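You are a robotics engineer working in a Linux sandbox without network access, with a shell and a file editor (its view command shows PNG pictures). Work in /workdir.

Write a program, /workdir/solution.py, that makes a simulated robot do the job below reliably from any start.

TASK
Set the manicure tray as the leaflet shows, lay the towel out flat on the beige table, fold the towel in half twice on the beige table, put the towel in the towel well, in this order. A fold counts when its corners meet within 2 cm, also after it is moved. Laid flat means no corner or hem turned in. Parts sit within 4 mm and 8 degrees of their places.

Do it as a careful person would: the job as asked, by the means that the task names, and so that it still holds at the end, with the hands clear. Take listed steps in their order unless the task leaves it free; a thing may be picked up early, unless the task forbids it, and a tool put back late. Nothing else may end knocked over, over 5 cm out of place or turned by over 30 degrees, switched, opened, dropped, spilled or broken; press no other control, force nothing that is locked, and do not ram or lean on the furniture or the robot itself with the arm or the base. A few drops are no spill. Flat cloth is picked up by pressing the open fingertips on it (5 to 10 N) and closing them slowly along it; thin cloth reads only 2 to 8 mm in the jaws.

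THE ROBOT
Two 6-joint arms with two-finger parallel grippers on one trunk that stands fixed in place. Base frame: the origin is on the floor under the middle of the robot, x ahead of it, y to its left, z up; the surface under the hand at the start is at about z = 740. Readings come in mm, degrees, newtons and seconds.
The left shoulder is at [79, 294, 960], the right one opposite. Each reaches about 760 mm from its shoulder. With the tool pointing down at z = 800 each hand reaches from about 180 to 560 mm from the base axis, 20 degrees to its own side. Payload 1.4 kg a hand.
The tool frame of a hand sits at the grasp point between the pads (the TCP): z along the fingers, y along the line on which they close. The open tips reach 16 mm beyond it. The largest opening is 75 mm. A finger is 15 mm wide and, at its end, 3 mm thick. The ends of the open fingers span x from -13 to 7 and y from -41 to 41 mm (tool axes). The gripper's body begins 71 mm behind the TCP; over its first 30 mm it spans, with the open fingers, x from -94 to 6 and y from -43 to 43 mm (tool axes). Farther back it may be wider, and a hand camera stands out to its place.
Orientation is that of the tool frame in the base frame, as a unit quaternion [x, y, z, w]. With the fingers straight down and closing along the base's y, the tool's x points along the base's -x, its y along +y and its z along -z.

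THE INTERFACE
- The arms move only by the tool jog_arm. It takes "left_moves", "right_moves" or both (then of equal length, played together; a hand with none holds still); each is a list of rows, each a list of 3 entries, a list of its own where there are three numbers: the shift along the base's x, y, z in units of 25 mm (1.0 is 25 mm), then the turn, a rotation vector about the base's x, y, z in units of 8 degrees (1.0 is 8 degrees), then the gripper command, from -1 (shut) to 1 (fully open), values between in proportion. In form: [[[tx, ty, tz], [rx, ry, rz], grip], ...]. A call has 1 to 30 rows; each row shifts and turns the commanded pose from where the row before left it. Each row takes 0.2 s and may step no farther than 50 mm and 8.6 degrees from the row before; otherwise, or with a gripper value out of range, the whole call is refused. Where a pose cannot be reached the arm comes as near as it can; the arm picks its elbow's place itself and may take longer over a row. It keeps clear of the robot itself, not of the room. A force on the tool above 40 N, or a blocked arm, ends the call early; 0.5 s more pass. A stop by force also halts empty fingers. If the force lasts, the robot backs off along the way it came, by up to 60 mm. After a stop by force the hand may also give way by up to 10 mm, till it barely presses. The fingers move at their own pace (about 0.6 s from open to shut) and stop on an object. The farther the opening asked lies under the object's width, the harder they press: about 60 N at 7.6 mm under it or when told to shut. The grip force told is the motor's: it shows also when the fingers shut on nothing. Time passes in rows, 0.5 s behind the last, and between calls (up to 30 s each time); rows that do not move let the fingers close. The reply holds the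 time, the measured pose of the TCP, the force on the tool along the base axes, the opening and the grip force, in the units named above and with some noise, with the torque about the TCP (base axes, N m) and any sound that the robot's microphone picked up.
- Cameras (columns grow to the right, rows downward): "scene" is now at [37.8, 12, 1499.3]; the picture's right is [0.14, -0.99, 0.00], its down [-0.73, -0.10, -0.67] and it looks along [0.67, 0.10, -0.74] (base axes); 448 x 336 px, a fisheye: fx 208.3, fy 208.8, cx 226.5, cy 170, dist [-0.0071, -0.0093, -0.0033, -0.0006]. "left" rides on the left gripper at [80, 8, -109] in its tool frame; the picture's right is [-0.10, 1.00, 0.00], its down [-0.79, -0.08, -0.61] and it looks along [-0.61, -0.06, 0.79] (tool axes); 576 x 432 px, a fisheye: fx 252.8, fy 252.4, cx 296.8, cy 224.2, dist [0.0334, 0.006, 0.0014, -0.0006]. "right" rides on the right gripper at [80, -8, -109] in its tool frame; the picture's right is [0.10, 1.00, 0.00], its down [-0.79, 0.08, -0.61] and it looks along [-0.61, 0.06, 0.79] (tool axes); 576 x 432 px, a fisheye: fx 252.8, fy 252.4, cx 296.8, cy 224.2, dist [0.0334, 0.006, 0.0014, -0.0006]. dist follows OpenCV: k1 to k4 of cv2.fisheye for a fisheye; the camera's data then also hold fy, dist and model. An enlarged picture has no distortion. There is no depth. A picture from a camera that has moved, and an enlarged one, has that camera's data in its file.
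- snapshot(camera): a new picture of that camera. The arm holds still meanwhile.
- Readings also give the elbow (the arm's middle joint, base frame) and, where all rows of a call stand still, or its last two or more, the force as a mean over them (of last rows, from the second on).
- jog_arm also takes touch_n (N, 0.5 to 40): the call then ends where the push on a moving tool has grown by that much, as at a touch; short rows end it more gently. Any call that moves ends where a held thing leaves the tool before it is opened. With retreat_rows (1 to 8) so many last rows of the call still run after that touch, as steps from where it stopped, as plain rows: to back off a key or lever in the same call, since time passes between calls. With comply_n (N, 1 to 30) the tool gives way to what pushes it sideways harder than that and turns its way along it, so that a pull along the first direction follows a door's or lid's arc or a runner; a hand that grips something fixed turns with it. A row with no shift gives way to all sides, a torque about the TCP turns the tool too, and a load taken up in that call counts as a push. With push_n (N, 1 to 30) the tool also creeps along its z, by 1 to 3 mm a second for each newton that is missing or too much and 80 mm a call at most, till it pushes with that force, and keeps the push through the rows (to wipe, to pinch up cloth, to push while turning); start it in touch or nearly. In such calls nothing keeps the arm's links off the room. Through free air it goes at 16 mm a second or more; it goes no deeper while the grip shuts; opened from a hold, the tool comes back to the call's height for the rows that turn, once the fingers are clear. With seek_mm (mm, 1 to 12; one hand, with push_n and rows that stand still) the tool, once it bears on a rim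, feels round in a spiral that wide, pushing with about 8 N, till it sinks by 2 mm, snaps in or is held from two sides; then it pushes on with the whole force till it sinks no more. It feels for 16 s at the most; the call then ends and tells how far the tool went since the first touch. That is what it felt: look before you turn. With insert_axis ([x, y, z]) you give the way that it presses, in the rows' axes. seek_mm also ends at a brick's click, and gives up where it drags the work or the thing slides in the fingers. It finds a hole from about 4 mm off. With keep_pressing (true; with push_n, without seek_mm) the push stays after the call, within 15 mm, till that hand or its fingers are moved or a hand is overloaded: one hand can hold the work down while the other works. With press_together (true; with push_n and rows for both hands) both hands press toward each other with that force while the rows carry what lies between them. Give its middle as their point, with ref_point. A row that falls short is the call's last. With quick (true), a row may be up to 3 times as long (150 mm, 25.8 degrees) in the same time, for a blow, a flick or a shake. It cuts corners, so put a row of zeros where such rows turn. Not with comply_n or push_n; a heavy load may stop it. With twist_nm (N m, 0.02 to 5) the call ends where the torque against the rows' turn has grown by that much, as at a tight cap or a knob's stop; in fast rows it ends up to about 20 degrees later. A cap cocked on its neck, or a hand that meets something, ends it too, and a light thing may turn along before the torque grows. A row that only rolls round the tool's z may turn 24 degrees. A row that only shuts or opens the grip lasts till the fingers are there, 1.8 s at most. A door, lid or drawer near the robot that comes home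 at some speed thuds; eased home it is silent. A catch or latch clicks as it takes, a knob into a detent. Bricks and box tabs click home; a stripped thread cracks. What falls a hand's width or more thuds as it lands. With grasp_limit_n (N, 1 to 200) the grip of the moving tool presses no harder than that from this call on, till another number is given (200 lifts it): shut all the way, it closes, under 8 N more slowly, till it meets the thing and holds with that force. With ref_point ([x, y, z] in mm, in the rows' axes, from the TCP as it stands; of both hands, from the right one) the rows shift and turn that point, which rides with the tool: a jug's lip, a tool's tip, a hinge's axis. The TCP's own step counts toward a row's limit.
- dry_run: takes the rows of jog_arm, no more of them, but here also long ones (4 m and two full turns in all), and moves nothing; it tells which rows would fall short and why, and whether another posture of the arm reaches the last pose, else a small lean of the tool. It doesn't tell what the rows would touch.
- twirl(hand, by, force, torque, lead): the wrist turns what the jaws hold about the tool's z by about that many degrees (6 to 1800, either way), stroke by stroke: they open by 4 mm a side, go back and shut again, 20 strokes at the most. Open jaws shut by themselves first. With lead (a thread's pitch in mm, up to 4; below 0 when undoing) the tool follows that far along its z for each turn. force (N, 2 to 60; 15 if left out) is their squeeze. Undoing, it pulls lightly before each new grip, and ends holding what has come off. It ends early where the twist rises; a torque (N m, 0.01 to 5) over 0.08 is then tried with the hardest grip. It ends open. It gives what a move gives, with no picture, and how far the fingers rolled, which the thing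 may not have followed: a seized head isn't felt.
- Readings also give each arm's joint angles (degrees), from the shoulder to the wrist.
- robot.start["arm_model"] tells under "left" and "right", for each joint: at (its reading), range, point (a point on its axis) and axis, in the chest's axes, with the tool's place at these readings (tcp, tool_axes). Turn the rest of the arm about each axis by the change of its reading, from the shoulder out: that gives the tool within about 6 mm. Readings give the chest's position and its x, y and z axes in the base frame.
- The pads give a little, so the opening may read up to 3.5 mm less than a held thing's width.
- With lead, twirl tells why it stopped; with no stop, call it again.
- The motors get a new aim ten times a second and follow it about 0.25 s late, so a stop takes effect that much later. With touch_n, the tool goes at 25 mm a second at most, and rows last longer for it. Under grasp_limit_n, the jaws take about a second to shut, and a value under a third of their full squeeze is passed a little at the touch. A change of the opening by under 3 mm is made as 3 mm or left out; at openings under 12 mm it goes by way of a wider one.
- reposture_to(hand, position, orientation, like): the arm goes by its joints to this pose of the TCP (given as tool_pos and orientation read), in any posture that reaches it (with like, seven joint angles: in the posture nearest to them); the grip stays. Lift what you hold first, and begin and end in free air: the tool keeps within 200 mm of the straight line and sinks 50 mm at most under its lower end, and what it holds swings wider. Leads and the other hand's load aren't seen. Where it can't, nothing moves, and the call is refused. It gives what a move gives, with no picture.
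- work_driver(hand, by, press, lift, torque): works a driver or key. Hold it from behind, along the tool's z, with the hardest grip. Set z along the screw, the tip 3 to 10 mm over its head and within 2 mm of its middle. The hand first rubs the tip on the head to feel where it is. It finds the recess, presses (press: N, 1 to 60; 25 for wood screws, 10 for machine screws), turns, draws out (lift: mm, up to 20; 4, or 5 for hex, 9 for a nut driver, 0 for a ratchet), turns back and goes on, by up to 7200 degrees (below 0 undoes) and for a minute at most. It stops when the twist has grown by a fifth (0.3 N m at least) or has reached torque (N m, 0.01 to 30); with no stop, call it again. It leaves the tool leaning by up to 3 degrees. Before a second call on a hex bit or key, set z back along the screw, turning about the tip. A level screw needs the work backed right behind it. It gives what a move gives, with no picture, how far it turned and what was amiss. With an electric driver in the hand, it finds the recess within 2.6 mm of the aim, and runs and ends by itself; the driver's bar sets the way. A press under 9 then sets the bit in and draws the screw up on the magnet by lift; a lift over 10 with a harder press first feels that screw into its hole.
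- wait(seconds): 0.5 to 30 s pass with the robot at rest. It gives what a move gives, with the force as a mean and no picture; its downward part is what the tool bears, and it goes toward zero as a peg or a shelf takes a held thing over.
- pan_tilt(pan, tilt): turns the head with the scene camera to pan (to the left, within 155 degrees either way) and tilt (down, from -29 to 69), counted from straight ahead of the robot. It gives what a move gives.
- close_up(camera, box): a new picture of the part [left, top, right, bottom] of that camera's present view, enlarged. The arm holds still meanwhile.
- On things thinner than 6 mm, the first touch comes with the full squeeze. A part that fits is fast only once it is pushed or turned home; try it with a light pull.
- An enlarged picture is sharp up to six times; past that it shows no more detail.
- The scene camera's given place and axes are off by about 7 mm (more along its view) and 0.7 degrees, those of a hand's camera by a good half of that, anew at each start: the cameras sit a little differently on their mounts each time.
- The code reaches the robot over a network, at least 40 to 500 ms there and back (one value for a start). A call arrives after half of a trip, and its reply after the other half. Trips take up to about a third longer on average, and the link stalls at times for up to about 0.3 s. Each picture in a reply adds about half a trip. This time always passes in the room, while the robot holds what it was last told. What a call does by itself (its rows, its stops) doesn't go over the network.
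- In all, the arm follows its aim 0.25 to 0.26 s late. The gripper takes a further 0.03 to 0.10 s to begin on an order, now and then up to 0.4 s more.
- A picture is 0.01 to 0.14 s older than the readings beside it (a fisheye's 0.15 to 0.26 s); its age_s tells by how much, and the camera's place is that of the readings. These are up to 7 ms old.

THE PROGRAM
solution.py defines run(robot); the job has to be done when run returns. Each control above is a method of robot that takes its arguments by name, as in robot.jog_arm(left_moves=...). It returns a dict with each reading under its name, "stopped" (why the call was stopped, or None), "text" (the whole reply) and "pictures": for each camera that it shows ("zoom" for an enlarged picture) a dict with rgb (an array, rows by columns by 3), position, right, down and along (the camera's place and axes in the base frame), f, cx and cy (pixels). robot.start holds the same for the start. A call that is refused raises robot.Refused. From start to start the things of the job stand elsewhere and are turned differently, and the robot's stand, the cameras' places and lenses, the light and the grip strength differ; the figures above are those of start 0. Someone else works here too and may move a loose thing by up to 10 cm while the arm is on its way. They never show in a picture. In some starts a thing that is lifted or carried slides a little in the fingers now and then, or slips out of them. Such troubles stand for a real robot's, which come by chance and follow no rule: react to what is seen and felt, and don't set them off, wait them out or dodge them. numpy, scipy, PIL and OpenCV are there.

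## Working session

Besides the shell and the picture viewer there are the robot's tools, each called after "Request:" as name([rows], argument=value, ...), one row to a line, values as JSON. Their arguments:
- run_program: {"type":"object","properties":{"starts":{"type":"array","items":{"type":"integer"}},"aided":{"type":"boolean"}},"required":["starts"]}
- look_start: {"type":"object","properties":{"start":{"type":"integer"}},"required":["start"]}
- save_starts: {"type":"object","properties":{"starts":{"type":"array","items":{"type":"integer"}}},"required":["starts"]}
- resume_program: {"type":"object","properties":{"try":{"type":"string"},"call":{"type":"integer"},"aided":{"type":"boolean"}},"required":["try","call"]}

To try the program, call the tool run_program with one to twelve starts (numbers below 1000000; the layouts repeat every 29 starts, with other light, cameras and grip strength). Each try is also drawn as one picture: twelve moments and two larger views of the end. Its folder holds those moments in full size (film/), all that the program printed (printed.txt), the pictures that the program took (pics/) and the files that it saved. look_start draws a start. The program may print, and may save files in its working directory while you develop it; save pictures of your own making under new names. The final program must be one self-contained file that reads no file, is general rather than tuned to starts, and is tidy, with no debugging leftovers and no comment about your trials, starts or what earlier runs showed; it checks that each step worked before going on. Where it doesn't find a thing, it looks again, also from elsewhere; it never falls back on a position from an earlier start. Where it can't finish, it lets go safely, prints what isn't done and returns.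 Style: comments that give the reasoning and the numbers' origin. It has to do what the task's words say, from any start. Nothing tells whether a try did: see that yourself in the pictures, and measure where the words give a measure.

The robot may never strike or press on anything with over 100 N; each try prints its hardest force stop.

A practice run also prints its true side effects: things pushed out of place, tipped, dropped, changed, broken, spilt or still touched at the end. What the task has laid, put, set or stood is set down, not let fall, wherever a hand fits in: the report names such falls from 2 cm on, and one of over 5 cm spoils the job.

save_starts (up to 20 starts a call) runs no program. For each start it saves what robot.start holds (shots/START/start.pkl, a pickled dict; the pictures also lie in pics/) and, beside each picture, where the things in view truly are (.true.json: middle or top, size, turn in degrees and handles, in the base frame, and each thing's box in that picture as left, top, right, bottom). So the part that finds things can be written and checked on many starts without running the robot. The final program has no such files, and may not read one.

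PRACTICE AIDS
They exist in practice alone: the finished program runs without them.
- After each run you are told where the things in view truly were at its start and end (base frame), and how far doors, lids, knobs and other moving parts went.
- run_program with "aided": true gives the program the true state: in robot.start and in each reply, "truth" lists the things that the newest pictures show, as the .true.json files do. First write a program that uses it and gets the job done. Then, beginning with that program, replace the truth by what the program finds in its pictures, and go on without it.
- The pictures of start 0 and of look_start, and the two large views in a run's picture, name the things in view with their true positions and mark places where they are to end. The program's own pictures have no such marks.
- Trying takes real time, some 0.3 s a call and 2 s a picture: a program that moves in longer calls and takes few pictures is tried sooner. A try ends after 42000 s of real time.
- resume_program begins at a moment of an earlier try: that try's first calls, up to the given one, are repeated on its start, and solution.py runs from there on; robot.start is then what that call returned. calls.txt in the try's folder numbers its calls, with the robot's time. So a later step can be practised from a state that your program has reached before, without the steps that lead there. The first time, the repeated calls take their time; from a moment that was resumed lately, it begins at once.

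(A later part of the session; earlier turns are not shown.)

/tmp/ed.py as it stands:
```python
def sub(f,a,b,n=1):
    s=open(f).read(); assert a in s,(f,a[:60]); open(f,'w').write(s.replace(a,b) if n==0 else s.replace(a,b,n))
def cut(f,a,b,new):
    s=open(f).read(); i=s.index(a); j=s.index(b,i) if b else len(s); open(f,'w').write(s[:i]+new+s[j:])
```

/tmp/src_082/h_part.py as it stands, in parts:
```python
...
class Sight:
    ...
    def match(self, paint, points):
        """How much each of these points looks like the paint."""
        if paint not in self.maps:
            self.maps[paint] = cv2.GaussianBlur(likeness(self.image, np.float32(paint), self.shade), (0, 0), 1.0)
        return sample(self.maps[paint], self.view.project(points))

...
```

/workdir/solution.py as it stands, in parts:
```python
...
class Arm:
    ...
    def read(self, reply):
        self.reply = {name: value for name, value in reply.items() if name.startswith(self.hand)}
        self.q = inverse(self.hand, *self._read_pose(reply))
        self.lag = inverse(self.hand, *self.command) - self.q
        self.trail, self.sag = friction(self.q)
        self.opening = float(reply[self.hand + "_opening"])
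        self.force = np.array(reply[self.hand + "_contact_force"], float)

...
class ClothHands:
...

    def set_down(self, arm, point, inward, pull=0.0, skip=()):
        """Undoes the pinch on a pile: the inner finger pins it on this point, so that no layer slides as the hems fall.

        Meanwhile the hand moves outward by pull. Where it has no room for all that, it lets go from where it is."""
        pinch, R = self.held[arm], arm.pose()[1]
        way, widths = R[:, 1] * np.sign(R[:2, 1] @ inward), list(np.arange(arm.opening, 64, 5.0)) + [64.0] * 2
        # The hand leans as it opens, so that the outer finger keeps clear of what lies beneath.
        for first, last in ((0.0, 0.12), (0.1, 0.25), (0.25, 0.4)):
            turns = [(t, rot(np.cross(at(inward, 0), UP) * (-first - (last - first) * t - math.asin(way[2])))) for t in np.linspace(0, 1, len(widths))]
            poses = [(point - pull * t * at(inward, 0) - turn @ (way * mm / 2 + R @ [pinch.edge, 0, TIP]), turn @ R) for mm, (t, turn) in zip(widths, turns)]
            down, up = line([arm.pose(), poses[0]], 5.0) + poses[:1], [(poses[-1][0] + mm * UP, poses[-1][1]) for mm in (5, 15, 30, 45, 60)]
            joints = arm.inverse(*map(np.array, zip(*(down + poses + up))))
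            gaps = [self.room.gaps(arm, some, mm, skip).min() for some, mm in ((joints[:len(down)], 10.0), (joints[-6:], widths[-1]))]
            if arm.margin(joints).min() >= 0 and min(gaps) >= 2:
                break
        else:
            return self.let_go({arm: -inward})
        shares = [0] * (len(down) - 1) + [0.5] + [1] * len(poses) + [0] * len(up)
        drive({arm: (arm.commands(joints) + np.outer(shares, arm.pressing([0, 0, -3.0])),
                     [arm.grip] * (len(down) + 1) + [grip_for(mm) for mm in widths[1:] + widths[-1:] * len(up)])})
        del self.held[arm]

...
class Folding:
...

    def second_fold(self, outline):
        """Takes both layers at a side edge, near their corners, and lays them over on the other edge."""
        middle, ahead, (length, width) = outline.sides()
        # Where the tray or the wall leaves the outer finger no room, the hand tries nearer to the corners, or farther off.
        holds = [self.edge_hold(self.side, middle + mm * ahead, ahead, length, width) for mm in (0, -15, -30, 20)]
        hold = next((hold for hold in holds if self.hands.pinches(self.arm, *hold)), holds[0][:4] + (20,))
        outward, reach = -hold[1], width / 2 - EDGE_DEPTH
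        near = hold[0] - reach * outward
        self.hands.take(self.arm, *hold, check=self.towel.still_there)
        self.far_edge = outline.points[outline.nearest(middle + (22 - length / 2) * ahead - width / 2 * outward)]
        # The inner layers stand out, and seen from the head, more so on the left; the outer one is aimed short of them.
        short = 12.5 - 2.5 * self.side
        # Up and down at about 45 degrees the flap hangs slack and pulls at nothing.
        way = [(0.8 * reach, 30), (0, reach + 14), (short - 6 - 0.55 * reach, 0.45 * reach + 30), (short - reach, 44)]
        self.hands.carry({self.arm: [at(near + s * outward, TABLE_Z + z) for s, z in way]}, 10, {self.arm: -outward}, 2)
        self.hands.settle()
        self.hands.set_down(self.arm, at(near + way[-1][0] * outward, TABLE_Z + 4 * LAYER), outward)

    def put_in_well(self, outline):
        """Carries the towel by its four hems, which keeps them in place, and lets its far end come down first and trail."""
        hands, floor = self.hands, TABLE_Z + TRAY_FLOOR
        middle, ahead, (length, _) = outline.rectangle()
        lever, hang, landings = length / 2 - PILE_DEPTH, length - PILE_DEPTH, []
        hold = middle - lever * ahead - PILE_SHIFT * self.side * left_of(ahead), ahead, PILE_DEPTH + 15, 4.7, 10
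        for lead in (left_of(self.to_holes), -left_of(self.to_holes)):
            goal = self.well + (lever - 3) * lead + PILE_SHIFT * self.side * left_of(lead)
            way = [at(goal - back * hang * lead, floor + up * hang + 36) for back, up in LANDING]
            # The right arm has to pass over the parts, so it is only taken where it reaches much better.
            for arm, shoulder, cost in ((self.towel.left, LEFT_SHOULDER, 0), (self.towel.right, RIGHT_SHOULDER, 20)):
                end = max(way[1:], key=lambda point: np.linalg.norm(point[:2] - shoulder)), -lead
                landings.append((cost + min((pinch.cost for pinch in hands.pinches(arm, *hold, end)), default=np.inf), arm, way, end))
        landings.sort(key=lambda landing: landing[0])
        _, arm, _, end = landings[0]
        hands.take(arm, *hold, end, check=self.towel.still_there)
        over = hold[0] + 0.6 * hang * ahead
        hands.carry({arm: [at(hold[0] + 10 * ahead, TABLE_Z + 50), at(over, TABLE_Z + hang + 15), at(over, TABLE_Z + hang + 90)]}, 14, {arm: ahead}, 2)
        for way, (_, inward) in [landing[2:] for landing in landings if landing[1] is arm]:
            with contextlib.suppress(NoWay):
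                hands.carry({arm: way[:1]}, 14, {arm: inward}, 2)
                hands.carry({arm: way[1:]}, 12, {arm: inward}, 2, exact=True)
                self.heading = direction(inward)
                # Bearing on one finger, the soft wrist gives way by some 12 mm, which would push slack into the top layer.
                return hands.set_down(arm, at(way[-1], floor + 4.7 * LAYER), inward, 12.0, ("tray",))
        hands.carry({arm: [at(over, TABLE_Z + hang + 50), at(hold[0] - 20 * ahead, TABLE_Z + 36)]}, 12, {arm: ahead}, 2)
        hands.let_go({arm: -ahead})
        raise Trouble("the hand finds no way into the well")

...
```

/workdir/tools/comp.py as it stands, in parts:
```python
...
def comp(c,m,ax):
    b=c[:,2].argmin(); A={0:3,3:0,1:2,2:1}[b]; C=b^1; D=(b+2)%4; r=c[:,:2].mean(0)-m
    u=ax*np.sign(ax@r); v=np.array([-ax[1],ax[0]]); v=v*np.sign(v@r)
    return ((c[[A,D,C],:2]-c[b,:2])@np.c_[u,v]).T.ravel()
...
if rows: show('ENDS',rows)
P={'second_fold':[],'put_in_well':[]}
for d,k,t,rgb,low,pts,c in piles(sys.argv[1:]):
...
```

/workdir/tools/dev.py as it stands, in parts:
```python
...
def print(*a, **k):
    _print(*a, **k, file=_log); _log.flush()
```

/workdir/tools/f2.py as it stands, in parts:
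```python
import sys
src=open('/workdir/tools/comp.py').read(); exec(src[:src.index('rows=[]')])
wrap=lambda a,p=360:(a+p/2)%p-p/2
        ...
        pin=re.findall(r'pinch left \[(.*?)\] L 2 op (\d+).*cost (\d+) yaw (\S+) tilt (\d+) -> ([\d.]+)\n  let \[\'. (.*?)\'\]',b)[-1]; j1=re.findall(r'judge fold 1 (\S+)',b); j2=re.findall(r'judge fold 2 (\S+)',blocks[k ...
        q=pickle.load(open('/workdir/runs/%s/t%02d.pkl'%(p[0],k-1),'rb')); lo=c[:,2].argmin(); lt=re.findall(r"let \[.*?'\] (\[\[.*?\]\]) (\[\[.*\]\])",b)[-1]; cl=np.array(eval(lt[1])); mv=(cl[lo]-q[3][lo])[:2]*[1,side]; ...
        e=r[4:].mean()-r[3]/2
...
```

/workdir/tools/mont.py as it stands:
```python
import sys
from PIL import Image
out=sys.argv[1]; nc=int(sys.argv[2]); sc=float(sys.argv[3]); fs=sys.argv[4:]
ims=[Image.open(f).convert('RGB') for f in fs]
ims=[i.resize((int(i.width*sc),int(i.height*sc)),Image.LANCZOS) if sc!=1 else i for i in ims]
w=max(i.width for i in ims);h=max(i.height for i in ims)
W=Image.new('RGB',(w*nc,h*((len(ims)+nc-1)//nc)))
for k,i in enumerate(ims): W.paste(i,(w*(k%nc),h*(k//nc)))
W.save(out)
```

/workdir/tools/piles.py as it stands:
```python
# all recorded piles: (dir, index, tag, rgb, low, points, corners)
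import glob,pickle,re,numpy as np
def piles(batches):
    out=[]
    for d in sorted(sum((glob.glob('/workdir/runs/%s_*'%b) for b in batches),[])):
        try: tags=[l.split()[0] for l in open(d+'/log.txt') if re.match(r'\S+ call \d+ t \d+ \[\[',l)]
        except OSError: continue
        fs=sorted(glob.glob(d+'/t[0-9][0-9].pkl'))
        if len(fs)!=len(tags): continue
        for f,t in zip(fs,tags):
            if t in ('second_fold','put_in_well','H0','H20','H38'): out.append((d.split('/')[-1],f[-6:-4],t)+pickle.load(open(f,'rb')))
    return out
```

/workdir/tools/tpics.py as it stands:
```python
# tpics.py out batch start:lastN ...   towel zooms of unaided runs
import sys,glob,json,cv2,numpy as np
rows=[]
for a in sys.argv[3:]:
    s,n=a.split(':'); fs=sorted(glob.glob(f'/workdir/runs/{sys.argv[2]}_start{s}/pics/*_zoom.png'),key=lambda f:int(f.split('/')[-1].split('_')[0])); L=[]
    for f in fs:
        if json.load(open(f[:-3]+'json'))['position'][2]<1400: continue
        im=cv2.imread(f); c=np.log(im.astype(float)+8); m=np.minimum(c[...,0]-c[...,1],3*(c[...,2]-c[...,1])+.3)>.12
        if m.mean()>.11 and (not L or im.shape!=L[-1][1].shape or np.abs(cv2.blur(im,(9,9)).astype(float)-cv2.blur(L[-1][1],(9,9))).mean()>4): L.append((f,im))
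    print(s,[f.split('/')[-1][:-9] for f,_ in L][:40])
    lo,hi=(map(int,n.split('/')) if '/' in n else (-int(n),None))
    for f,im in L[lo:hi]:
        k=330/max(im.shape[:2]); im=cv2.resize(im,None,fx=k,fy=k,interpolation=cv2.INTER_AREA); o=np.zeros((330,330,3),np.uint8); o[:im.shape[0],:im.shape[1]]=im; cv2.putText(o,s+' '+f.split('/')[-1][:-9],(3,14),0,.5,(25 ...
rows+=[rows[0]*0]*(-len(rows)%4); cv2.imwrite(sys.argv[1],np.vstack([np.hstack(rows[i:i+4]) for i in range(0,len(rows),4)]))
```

```bash
cd /workdir && python - <<'E'
import sys; sys.path.insert(0,'/tmp')
from ed import *
f='tools/f2.py'
sub(f,"mv=np.r_[mv,(hand-cl[lo,:2])*[1,side]-(p0-C0)*[1,-side]]","mv=np.r_[(cl[lo^1]-cl[lo])*[1,side,1],(cl[(lo+2)%4]-cl[lo])*[1,side,1],(q[3][(lo+2)%4]-q[3][lo^1])[:2]*[1,side],(p0-C0)*[1,-side]]")
E
python tools/f2.py 080 082 083 | cut -d'|' -f1,2 | sed 's/B moved/C, D, D0-C0, pin-C0/'; python tools/mont.py v/m.png 7 1.0 runs/083_start2/t05.png runs/083_start18/t05.png runs/083_start10/t05.png runs/082_start1/t05.png runs/083_start16/t05.png runs/082_start10/t05.png runs/080_start10/t05.png runs/080_start25/t05.png runs/083_start28/t05.png runs/082_start2/t05.png runs/082_start28/t05.png runs/080_start27/t06.png runs/082_start16/t05.png
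```

```text
083_start2 05 side -1 e side -3.8 end 3.3 gap 13 judge 0.1 14.2 | C, D, D0-C0, pin-C0 [ 24. 74. 42. 6. 26. 66. -1. -15. 65. 46.] 
083_start9 05 side -1 e side -3.6 end 8.7 gap 17 judge 2.6 13.1 | C, D, D0-C0, pin-C0 [ 17. 72. 40. -6. 32. 62. -7. -18. 64. 47.] 
083_start18 05 side -1 e side -3.4 end 1.8 gap 11 judge -1.1 11.9 | C, D, D0-C0, pin-C0 [ 24. 77. 43. 5. 33. 68. -1. -14. 65. 45.] 
083_start23 05 side +1 e side -3.1 end 1.8 gap 16 judge 8.5 10.9 | C, D, D0-C0, pin-C0 [ 32. 76. 23. 1. 11. 44. 6. -22. 71. 38.] 
083_start22 05 side +1 e side -2.7 end 4.7 gap 11 judge -0.0 13.1 | C, D, D0-C0, pin-C0 [ 34. 79. 27. -7. 31. 62. -8. -12. 66. 44.] 
080_start15 05 side -1 e side -2.6 end 3.9 gap 15 judge - - | C, D, D0-C0, pin-C0 [ 19. 71. 39. -2. 23. 65. -9. -19. 68. 44.] 
082_start18 05 side -1 e side -2.1 end 4.0 gap 14 judge -2.2 13.7 | C, D, D0-C0, pin-C0 [ 23. 74. 44. 6. 29. 71. -4. -12. 65. 45.] 
082_start23 05 side +1 e side -1.5 end -0.1 gap 17 judge 7.9 11.3 | C, D, D0-C0, pin-C0 [ 30. 76. 31. 4. 11. 47. 2. -23. 71. 40.] 
083_start10 05 side -1 e side -1.5 end 2.0 gap 15 judge -3.4 15.9 | C, D, D0-C0, pin-C0 [ 16. 71. 52. 4. 29. 71. -0. -10. 65. 48.] 
080_start18 05 side -1 e side -1.2 end 3.1 gap 14 judge - - | C, D, D0-C0, pin-C0 [ 18. 74. 47. 5. 40. 75. -5. -12. 63. 46.] 
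080_start1 05 side -1 e side -1.1 end -0.9 gap 14 judge - - | C, D, D0-C0, pin-C0 [ 22. 67. 49. 2. 27. 64. -5. -18. 63. 47.] 
080_start7 06 side -1 e side -1.0 end 0.1 gap 9 judge - - | C, D, D0-C0, pin-C0 [ 22. 76. 39. 8. 36. 71. -1. -14. 64. 47.] 
082_start15 05 side -1 e side -1.0 end 1.0 gap 17 judge 3.6 13.3 | C, D, D0-C0, pin-C0 [ 18. 64. 44. -2. 21. 60. -8. -18. 60. 46.] 
080_start22 05 side +1 e side -1.0 end 1.0 gap 11 judge - - | C, D, D0-C0, pin-C0 [29. 86. 36. -4. 38. 71. -3. -9. 73. 39.] 
082_start9 05 side -1 e side -0.9 end 1.1 gap 13 judge 1.7 14.4 | C, D, D0-C0, pin-C0 [ 24. 74. 34. -1. 42. 66. -9. -18. 62. 48.] 
082_start27 06 side +1 e side -0.8 end 1.6 gap 15 judge 0.3 16.7 | C, D, D0-C0, pin-C0 [ 38. 55. 61. 9. 24. 73. -10. -15. 63. 50.] 
082_start22 05 side +1 e side -0.5 end -2.5 gap 8 judge -1.8 14.8 | C, D, D0-C0, pin-C0 [ 35. 87. 32. -1. 38. 69. -6. -10. 68. 41.] 
082_start20 05 side +1 e side -0.5 end -1.5 gap 10 judge -0.9 16.2 | C, D, D0-C0, pin-C0 [ 34. 81. 32. 0. 33. 69. -6. -14. 67. 45.] 
083_start16 05 side -1 e side -0.1 end -4.0 gap 17 judge -4.3 18.4 | C, D, D0-C0, pin-C0 [13. 69. 55. 4. 31. 75. -1. -8. 66. 47.] 
080_start23 07 side +1 e side 0.6 end -2.0 gap 10 judge - - | C, D, D0-C0, pin-C0 [ 32. 81. 25. 0. 22. 55. 1. -17. 71. 40.] 
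082_start10 05 side -1 e side 1.3 end -3.9 gap 15 judge -2.1 17.6 | C, D, D0-C0, pin-C0 [ 15. 72. 50. 5. 25. 72. -2. -12. 67. 46.] 
082_start1 05 side -1 e side 1.5 end -0.1 gap 15 judge 2.7 15.7 | C, D, D0-C0, pin-C0 [ 20. 71. 47. 1. 21. 66. -6. -19. 65. 46.] 
080_start20 05 side +1 e side 2.3 end -3.6 gap 12 judge - - | C, D, D0-C0, pin-C0 [ 43. 82. 30. 5. 35. 70. -1. -13. 65. 49.] 
083_start20 05 side +1 e side 3.0 end -1.1 gap 13 judge -4.3 16.2 | C, D, D0-C0, pin-C0 [ 36. 83. 29. 5. 42. 73. 1. -14. 68. 46.] 
080_start10 05 side -1 e side 3.4 end -9.9 gap 16 judge - - | C, D, D0-C0, pin-C0 [ 17. 72. 48. 13. 40. 77. 2. -10. 67. 46.] 
080_start25 05 side -1 e side 6.1 end 0.8 gap 19 judge - - | C, D, D0-C0, pin-C0 [ 32. 65. 58. 9. 43. 73. -2. -16. 66. 45.] 
083_start28 05 side -1 e side 6.6 end -5.3 gap 19 judge -2.5 16.0 | C, D, D0-C0, pin-C0 [ 17. 65. 44. 11. 31. 74. 1. -10. 67. 45.] 
082_start2 05 side -1 e side 7.2 end -11.1 gap 19 judge -1.8 20.9 | C, D, D0-C0, pin-C0 [ 23. 72. 43. 9. 23. 73. -2. -10. 68. 44.] 
082_start28 05 side -1 e side 8.3 end -6.6 gap 19 judge 0.1 18.8 | C, D, D0-C0, pin-C0 [ 20. 70. 44. 0. 20. 69. -9. -15. 68. 41.] 
080_start27 06 side -1 e side 8.8 end -4.9 gap 19 judge - - | C, D, D0-C0, pin-C0 [ 25. 74. 46. 1. 30. 67. -0. -13. 69. 43.] 
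082_start16 05 side -1 e side 10.1 end -14.8 gap 26 judge -0.9 22.6 | C, D, D0-C0, pin-C0 [ 18. 67. 43. 16. 32. 74. 1. -13. 65. 45.] 
```

View /workdir/v/m.png

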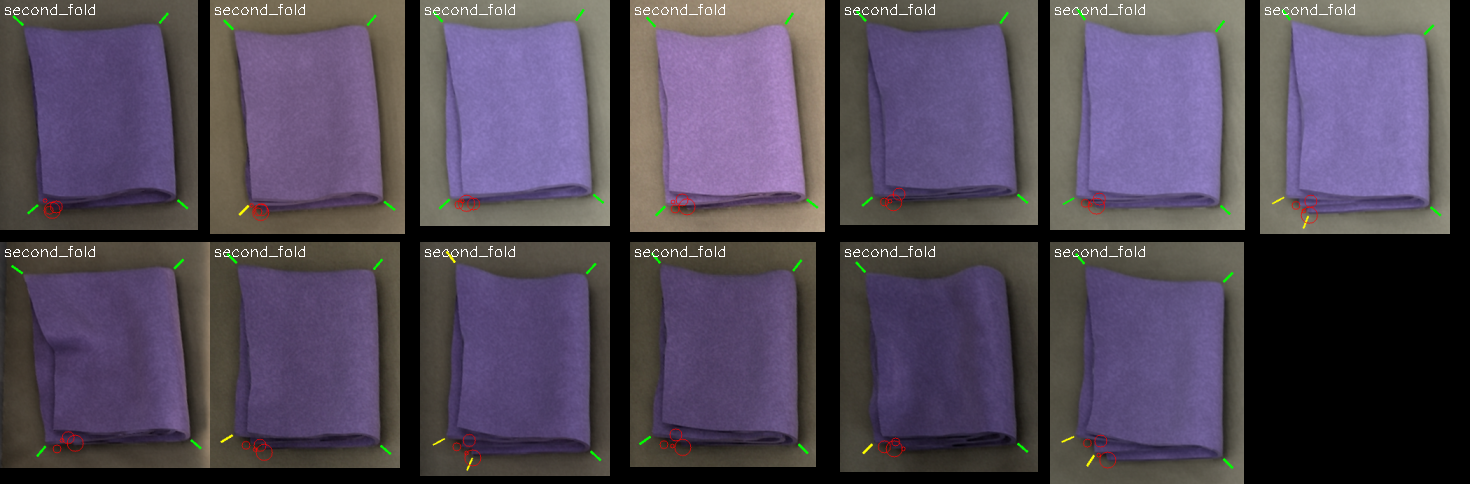

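```bash
cd /workdir && cat tools/recal.py; sed -n 255,272p src/n_towel.py; python tools/tpics.py v/m.png 084 239:-4/-1 241:-4/-1 248:-4/-1 246:-4/-1 | cut -c1-200
```

```text
# rig of an unaided run from its pictures; m.seek(n) then serves recorded pictures in order
exec(open('/workdir/tools/refind.py').read())
class Tape(M2):
    def __init__(s,d,n):
        M2.__init__(s,n if os.path.exists(f'/workdir/shots/{n}') else n%29); s.d=d; s.names=sorted((os.path.basename(f)[:-4] for f in glob.glob(d+'/pics/*.png')),key=lambda x:int(x.split('_')[0])); s.seek(1)
    def seek(s,n): s.k=next(i for i,x in enumerate(s.names) if int(x.split('_')[0])>=n)
    def nxt(s,kind):
        while not s.names[s.k].endswith(kind): s.k+=1
        s.k+=1; return pic(s.d,s.names[s.k-1])
    def snapshot(s,camera):
        P=s.nxt(camera)
        if camera!='scene':
            arm=s.rig.arms[camera]; v=View(P); R=v.R@arm.mount[1].T; p=v.p-R@arm.mount[0]
            arm.q=inverse(camera,p,R); arm.trail,arm.sag=friction(arm.q); arm.lag=arm.sag; s.pose[camera]=arm.command=(p,R)
        return dict(pictures={camera:P})
    def close_up(s,camera,box): return dict(pictures={'zoom':s.nxt('zoom')})
def recal(batch,n):
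    m=Tape(f'/workdir/runs/{batch}_start{n}',n); rig=m.rig=Rig(m); rig.calibrate(); return m,rig

    def set_back(self, outline, corner, along, outward):
        """How far the top layer's edge lies behind the outermost one, beside a corner of the folded towel.

        Its shadow ends in the innermost rise of light; with none in sight, the edges are flush."""
        u, v = ((outline.points - corner) @ np.c_[along, outward]).T
        places, depths = np.arange(18.0, 46.0), np.arange(-3, 34, 0.5)
        edge = np.array([v[np.abs(u - mm) < 1.5].max() for mm in places])
        points = corner + places[:, None, None] * along + (edge[:, None] - depths)[..., None] * outward
        light = cv2.remap(log_colour(self.plan.rgb).mean(-1), self.plan.to_px(points).astype(np.float32), None, cv2.INTER_LINEAR)
        rise = 2 * ndimage.gaussian_filter1d(light.mean(0), 2, order=1)
        edges = depths[(rise == ndimage.maximum_filter1d(rise, 5)) & (rise > 0.03) & (depths > 2.5)]
        # It lies about 8.5 mm higher, and so seems to lean away from the head, which is 750 mm up. Its blur adds 1.7 mm.
        return max(edges, default=0.0) + 8.5 * (corner - HEAD) @ outward / 750 - 1.7

    def is_flat(self, outline):
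        sizes = np.sort(outline.rectangle()[2])
        return (sum(tip.crisp for tip in outline.tips()) == 4 and outline.area > 0.92 * sizes.prod()
239 ['638', '655', '697', '728', '765', '788', '805', '823', '842', '844', '853']
241 ['165', '748', '782', '820', '843', '860', '879', '898', '900', '909']
248 ['1030', '1060', '1095', '1116', '1133', '1151', '1169', '1171', '1180']
246 ['665', '696', '733', '755', '770', '787', '805', '807', '816']
```

View /workdir/v/m.png

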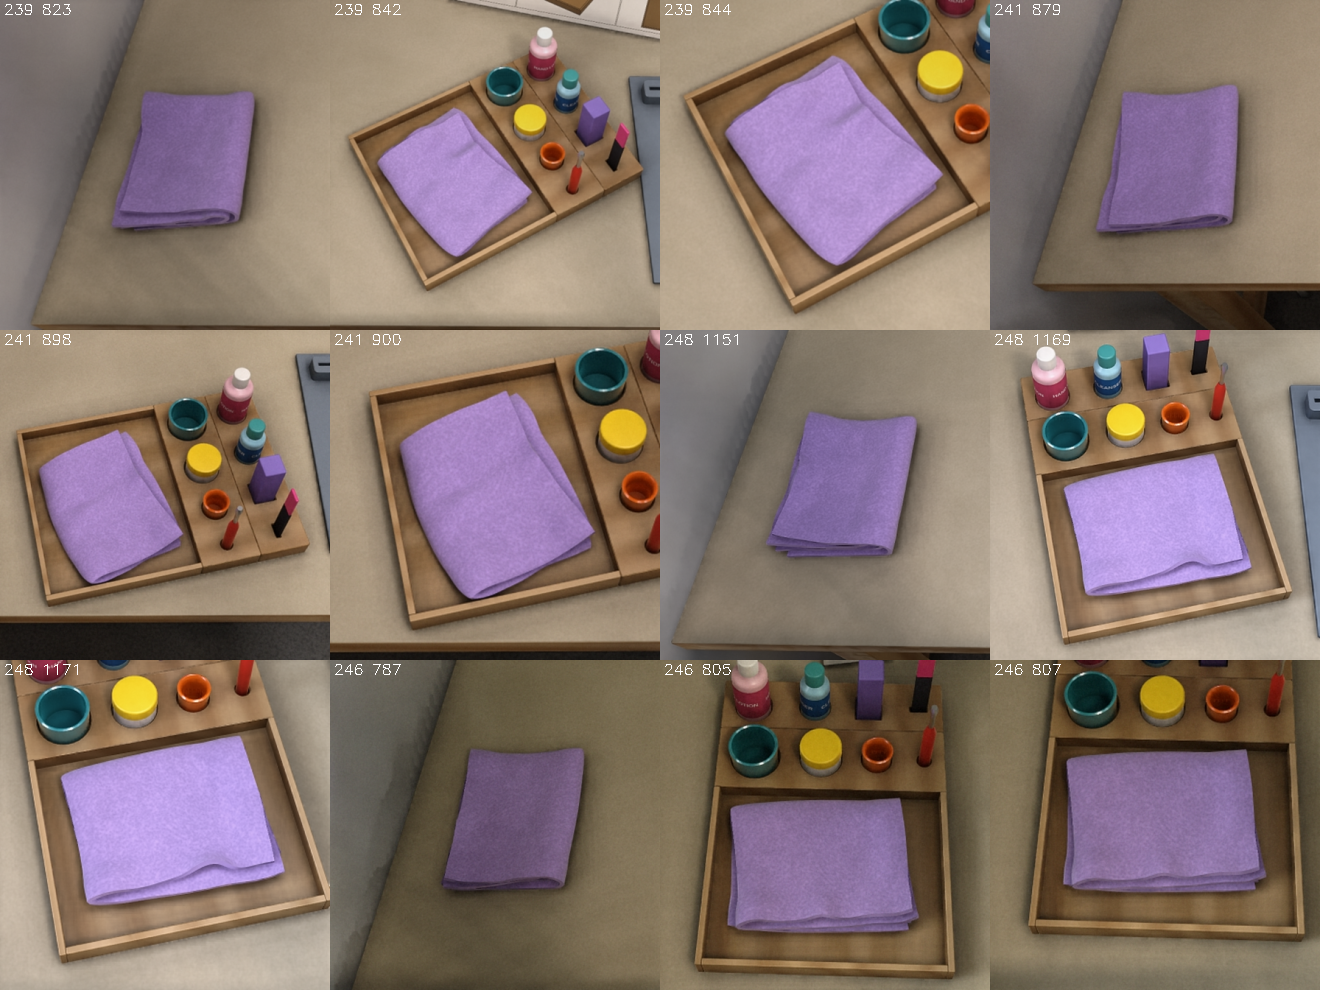

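```bash
cd /workdir && cat > tools/f3.py <<'E'
import sys
src=open('/workdir/tools/comp.py').read(); exec(src[:src.index('rows=[]')])
for b in sys.argv[1:]:
  R=[]
  for p in piles([b]):
    if p[2]=='second_fold' and pdist(p[6][:,:2]).max()<90:
        m,s,a=cv2.minAreaRect(p[5].astype(np.float32)); a=np.radians(a+90*(s[1]>s[0])); ax=np.array([np.cos(a),np.sin(a)]); c=p[6]; r=comp(c,np.array(m),ax)
        R.append((r[4:].mean()-r[3]/2,r[1:3].mean()-r[0]/2,pdist(c[:,:2]).max()))
  if R:
    R=np.array(R); sol=open(glob.glob('/workdir/runs/%s_*/solution.py'%b)[0]).read(); f=sol[sol.index('def second_fold(self'):]; f=f[:f.index('def put_in')]
    print(b,'pinned' if 'set_down' in f else 'drop','e',' '.join('%d/%d'%(round(x),round(y)) for x,y,_ in R),'| gaps',np.sort(R[:,2]).round().astype(int))
E
python tools/f3.py 0{60..83}; python - <<'E'
import glob
sol=open(glob.glob('/workdir/runs/071_*/solution.py')[0]).read(); f=sol[sol.index('def second_fold(self'):]; print(f[:f.index('def put_in')])
E
```

```text
060 drop e -4/-8 -5/1 -6/1 -2/5 -5/1 0/-4 3/1 -1/-3 14/0 -2/-7 -6/2 | gaps [12 12 14 15 16 16 18 19 20 21 22]
061 drop e 11/3 -2/-5 -1/0 5/-9 4/-3 11/-8 -1/1 -3/0 9/2 | gaps [14 16 17 17 19 19 21 22 23]
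068 drop e 0/1 -2/6 -3/3 -1/4 2/-1 8/-9 0/2 4/0 5/4 10/-4 2/0 10/-3 | gaps [10 10 11 12 12 13 14 14 15 20 21 24]
069 drop e 2/-1 5/1 -6/4 9/0 -1/-2 0/0 -5/3 0/-2 -2/2 | gaps [11 13 14 14 15 15 16 16 17]
070 drop e -1/1 -4/4 -4/5 -3/0 1/-1 -4/-1 5/-3 0/-1 10/-1 -1/-1 -1/2 | gaps [10 12 12 13 13 14 15 15 16 17 20]
076 drop e -1/1 6/-7 -5/-9 -3/1 9/1 3/-2 -6/-3 6/0 -11/-7 0/1 -1/1 | gaps [11 12 13 13 14 16 18 20 21 24 28]
078 drop e 1/-2 -1/-1 -4/5 2/0 -2/2 -4/0 1/0 18/-16 10/-5 -9/5 4/-5 | gaps [11 11 12 14 14 15 16 19 19 23 33]
079 drop e -1/0 -2/1 5/2 0/0 2/-3 -3/0 0/-3 -1/4 3/0 0/3 | gaps [ 9 10 11 12 13 13 13 14 14 16]
080 pinned e -1/-1 3/-10 -3/4 -1/3 2/-4 -1/1 1/-2 6/1 9/-5 -1/0 | gaps [ 9 10 11 12 14 14 15 16 19 19]
081 pinned e 2/-7 1/-1 4/-2 -3/6 5/2 -2/0 -2/-1 0/-4 0/-9 | gaps [ 9 10 13 15 15 16 16 17 18]
082 pinned e 1/0 1/-4 -1/1 10/-15 -2/4 7/-11 0/-2 -1/-2 -1/0 -1/2 8/-7 -1/1 | gaps [ 8 10 13 14 15 15 15 17 17 19 19 26]
083 pinned e -1/2 0/-4 -3/2 -4/3 3/-1 -3/5 -3/2 7/-5 -4/9 | gaps [11 11 13 13 15 16 17 17 19]
def second_fold(self, outline):
        """Takes both layers at a side edge, near their corners, and lays them over on the other edge."""
        middle, ahead, (length, width) = outline.sides()
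        hold = self.edge_hold(self.side, middle, ahead, length, width)
        outward, reach = -hold[1], width / 2 - EDGE_DEPTH
        near = hold[0] - reach * outward
        self.hands.take(self.arm, *hold, check=self.towel.still_there)
        self.far_edge = outline.points[outline.nearest(middle + (22 - length / 2) * ahead - width / 2 * outward)]
        # The inner layers stand out, and seen from the head, more so on the left; the outer one is aimed short of them.
        short = 13.5 - 2.5 * self.side
        # Up and down at about 45 degrees the flap hangs slack and pulls at nothing.
        way = [(0.8 * reach, 30), (0, reach + 14), (short - 6 - 0.55 * reach, 0.45 * reach + 30), (short - reach, 44)]
        self.hands.carry({self.arm: [at(near + s * outward + 2 * ahead, TABLE_Z + z) for s, z in way]}, 10, {self.arm: -outward}, 2)
        self.hands.settle()
        self.hands.let_go({self.arm: -outward})

    
```

```bash
cd /workdir && grep -H "L 4.7" runs/08[02]_start27/log.txt; for d in runs/07[2-9]_* runs/081_*; do if grep -q "^VAR" $d/log.txt 2>/dev/null; then s=$(grep -m1 "^side" $d/log.txt); grep -E "^VAR|L 4.7" $d/log.txt | awk -v d=${d#runs/} -v s="$s" '/L 4.7/{y=$0; sub(/.*yaw/,"yaw",y); sub(/ ->.*/,"",y)} /^VAR/{l=$0; sub(/ gap.*/,"",l); print d,s,y,l}'; fi; done > /tmp/vars.txt; wc -l /tmp/vars.txt; python - <<'E'
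import re,numpy as np,collections
G=collections.defaultdict(list)
for l in open('/tmp/vars.txt'):
    m=re.match(r'(\d+)_start(\d+) (side \S+)? ?yaw (\S+) tilt (\d+) VAR (\S+) delta (\[\[.*\]\])',l)
    if m:
        d=np.array(eval(m[7])); G[m[1],m[6],m[3],int(np.sign(np.sin(np.radians(float(m[4])))))].append('%.0f(%s)'%(d[1:,1].mean(),m[5]))
for k in sorted(G,key=str): print(k,' '.join(G[k]))
E
```

```text
runs/080_start27/log.txt: pinch left [347.3 467.6] L 4.7 op 73.0 cost 8 yaw -87 tilt 10 -> 12.9
runs/082_start27/log.txt: pinch left [379.6 293.6] L 4.7 op 73.0 cost 4 yaw 84 tilt 0 -> 12.9
146 /tmp/vars.txt
('076', 'W', None, -1) 8(0) -2(0) 1(0) -1(0) 2(0) -4(0) 4(0)
('076', 'W', None, 1) 64(38)
('079', 'Hp', 'side -1', -1) 2(0) -0(10)
('079', 'Hp', 'side -1', 1) 4(10) 4(0) 0(30) -0(30)
('079', 'Hp', 'side 1', -1) -0(10)
('079', 'Hp', 'side 1', 1) 0(10)
('079', 'S0', 'side -1', -1) -5(20) -4(10)
('079', 'S0', 'side -1', 1) 50(49)
('079', 'S30', 'side -1', -1) -4(20) -9(10) 8(20)
('079', 'Sp', 'side -1', -1) 4(20) -2(10)
('079', 'Sp', 'side -1', 1) 0(49)
('079', 'WH', 'side -1', 1) 1(20)
('079', 'WH', 'side 1', -1) -0(44) -2(10)
('079', 'WS', 'side -1', -1) 40(10) 8(10)
('079', 'WS', 'side -1', 1) 5(30)
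('081', 'Dd', 'side -1', -1) 10(0) 3(0) -2(20) 2(10) 144(20) 0(0)
('081', 'Dd', 'side 1', -1) 4(20) 1(0)
('081', 'Dp', 'side -1', -1) 131(10) 0(0)
('081', 'Dp', 'side -1', 1) 2(20) 6(0) 2(20)
('081', 'Dp', 'side 1', -1) 2(20)
('081', 'Dp', 'side 1', 1) 4(0)
('081', 'H35d', 'side -1', -1) -3(10) 2(0)
('081', 'H35d', 'side -1', 1) -4(20) -2(10) 5(20) -4(20)
('081', 'H35d', 'side 1', -1) -4(20)
('081', 'H35d', 'side 1', 1) -2(0)
('081', 'H35p', 'side -1', -1) 1(20) -2(10) -0(20) -0(10) 6(0)
('081', 'H35p', 'side -1', 1) 4(30) 0(10)
('081', 'H35p', 'side 1', -1) 3(30) -4(0)
('081', 'Hp', 'side -1', -1) -4(10) 1(10) 3(20) 8(0)
('081', 'Hp', 'side -1', 1) -2(20) -2(10)
('081', 'Hp', 'side 1', -1) 2(20)
('081', 'Hp', 'side 1', 1) -2(0)
('081', 'WH', 'side -1', -1) 6(0) 3(10) 0(0)
('081', 'WH', 'side -1', 1) 0(0) 0(20)
('081', 'WH', 'side 1', -1) -4(10) -3(10)
```

```bash
cd /workdir && ls && wc -l src/*.py && cat fin.sh b.sh bf.sh && diff solution.py /tmp/final_084.py && echo same
```

```text
b.sh
bf.sh
e.sh
ends.txt
exp1.py
exp10.py
exp11.py
exp12.py
exp13.py
exp14.py
exp15.py
exp16.py
exp17.py
exp18.py
exp19.py
exp2.py
exp20.py
exp21.py
exp22.py
exp23.py
exp24.py
exp25.py
exp26.py
exp27.py
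exp28.py
exp3.py
exp30.py
exp31.py
exp32.py
exp33.py
exp34.py
exp35.py
exp36.py
exp36r.py
exp37.py
exp38.py
exp39.py
exp4.py
exp40.py
exp41.py
exp5.py
exp6.py
exp7.py
exp8.py
exp9.py
fin.sh
last.sh
lg.sh
lib21.py
lib35.py
lib36.py
lib39.py
lib40.py
pics
r.sh
runs
s.sh
shots
sm.sh
solution.py
src
st.sh
start0
tools
v
var.sh
   131 src/a_geom.py
    33 src/b_cam.py
    61 src/c_edges.py
   127 src/d_tray.py
   287 src/e_arm.py
   214 src/f_room.py
   269 src/g_rig.py
   218 src/h_part.py
   197 src/i_find.py
   545 src/j_set.py
   321 src/m_cloth.py
   491 src/n_towel.py
   237 src/o_fold.py
    26 src/z_main.py
  3157 total
#!/bin/bash
cd /workdir; cat src/[a-z]_*.py > solution.py; python -m pyflakes solution.py 2>/dev/null; python - <<'P'
import symtable,builtins,re
s=open('/workdir/solution.py').read(); compile(s,'s','exec')
top=symtable.symtable(s,'s','exec'); names={x.get_name() for x in top.get_symbols() if x.is_assigned() or x.is_imported() or x.is_namespace()}|set(dir(builtins))
def walk(t):
    for x in t.get_symbols():
        if x.is_global() and x.is_referenced() and x.get_name() not in names: print('UNDEFINED',x.get_name(),'in',t.get_name())
    for c in t.get_children(): walk(c)
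walk(top)
for n in set(re.findall(r'def (\w+)',s))|set(re.findall(r'^([A-Z_]+)\b',s,re.M)):
    if len(re.findall(r'\b%s\b'%n,s))<2 and not n.startswith('__') and n!='run': print('UNUSED',n)
print(len(s.split('\n')),'lines, longest',max(map(len,s.split('\n'))), 'truth' in s, 'open(' in s)
P
#!/bin/bash
cd /workdir; python - > /tmp/cals.py <<'E'
import glob,pickle,numpy as np
L=lambda x: x.tolist() if isinstance(x,np.ndarray) else [L(y) for y in x] if isinstance(x,(list,tuple)) else x
d={f.split('start')[1].split('/')[0]:L(pickle.load(open(f,'rb'))) for f in sorted(glob.glob('runs/*/cal.pkl'))}
print('CALS=%r'%list(d.values()))
E
cat /tmp/cals.py tools/devcloth.py $1 > /tmp/e.py; python tools/build.py /tmp/e.py $2
#!/bin/bash
# full job with logging
cd /workdir; (sed 's/^def run(/def main(/' src/z_main.py; cat ${1:-exp30.py}) > /tmp/full.py; ./b.sh /tmp/full.py $2
same
```

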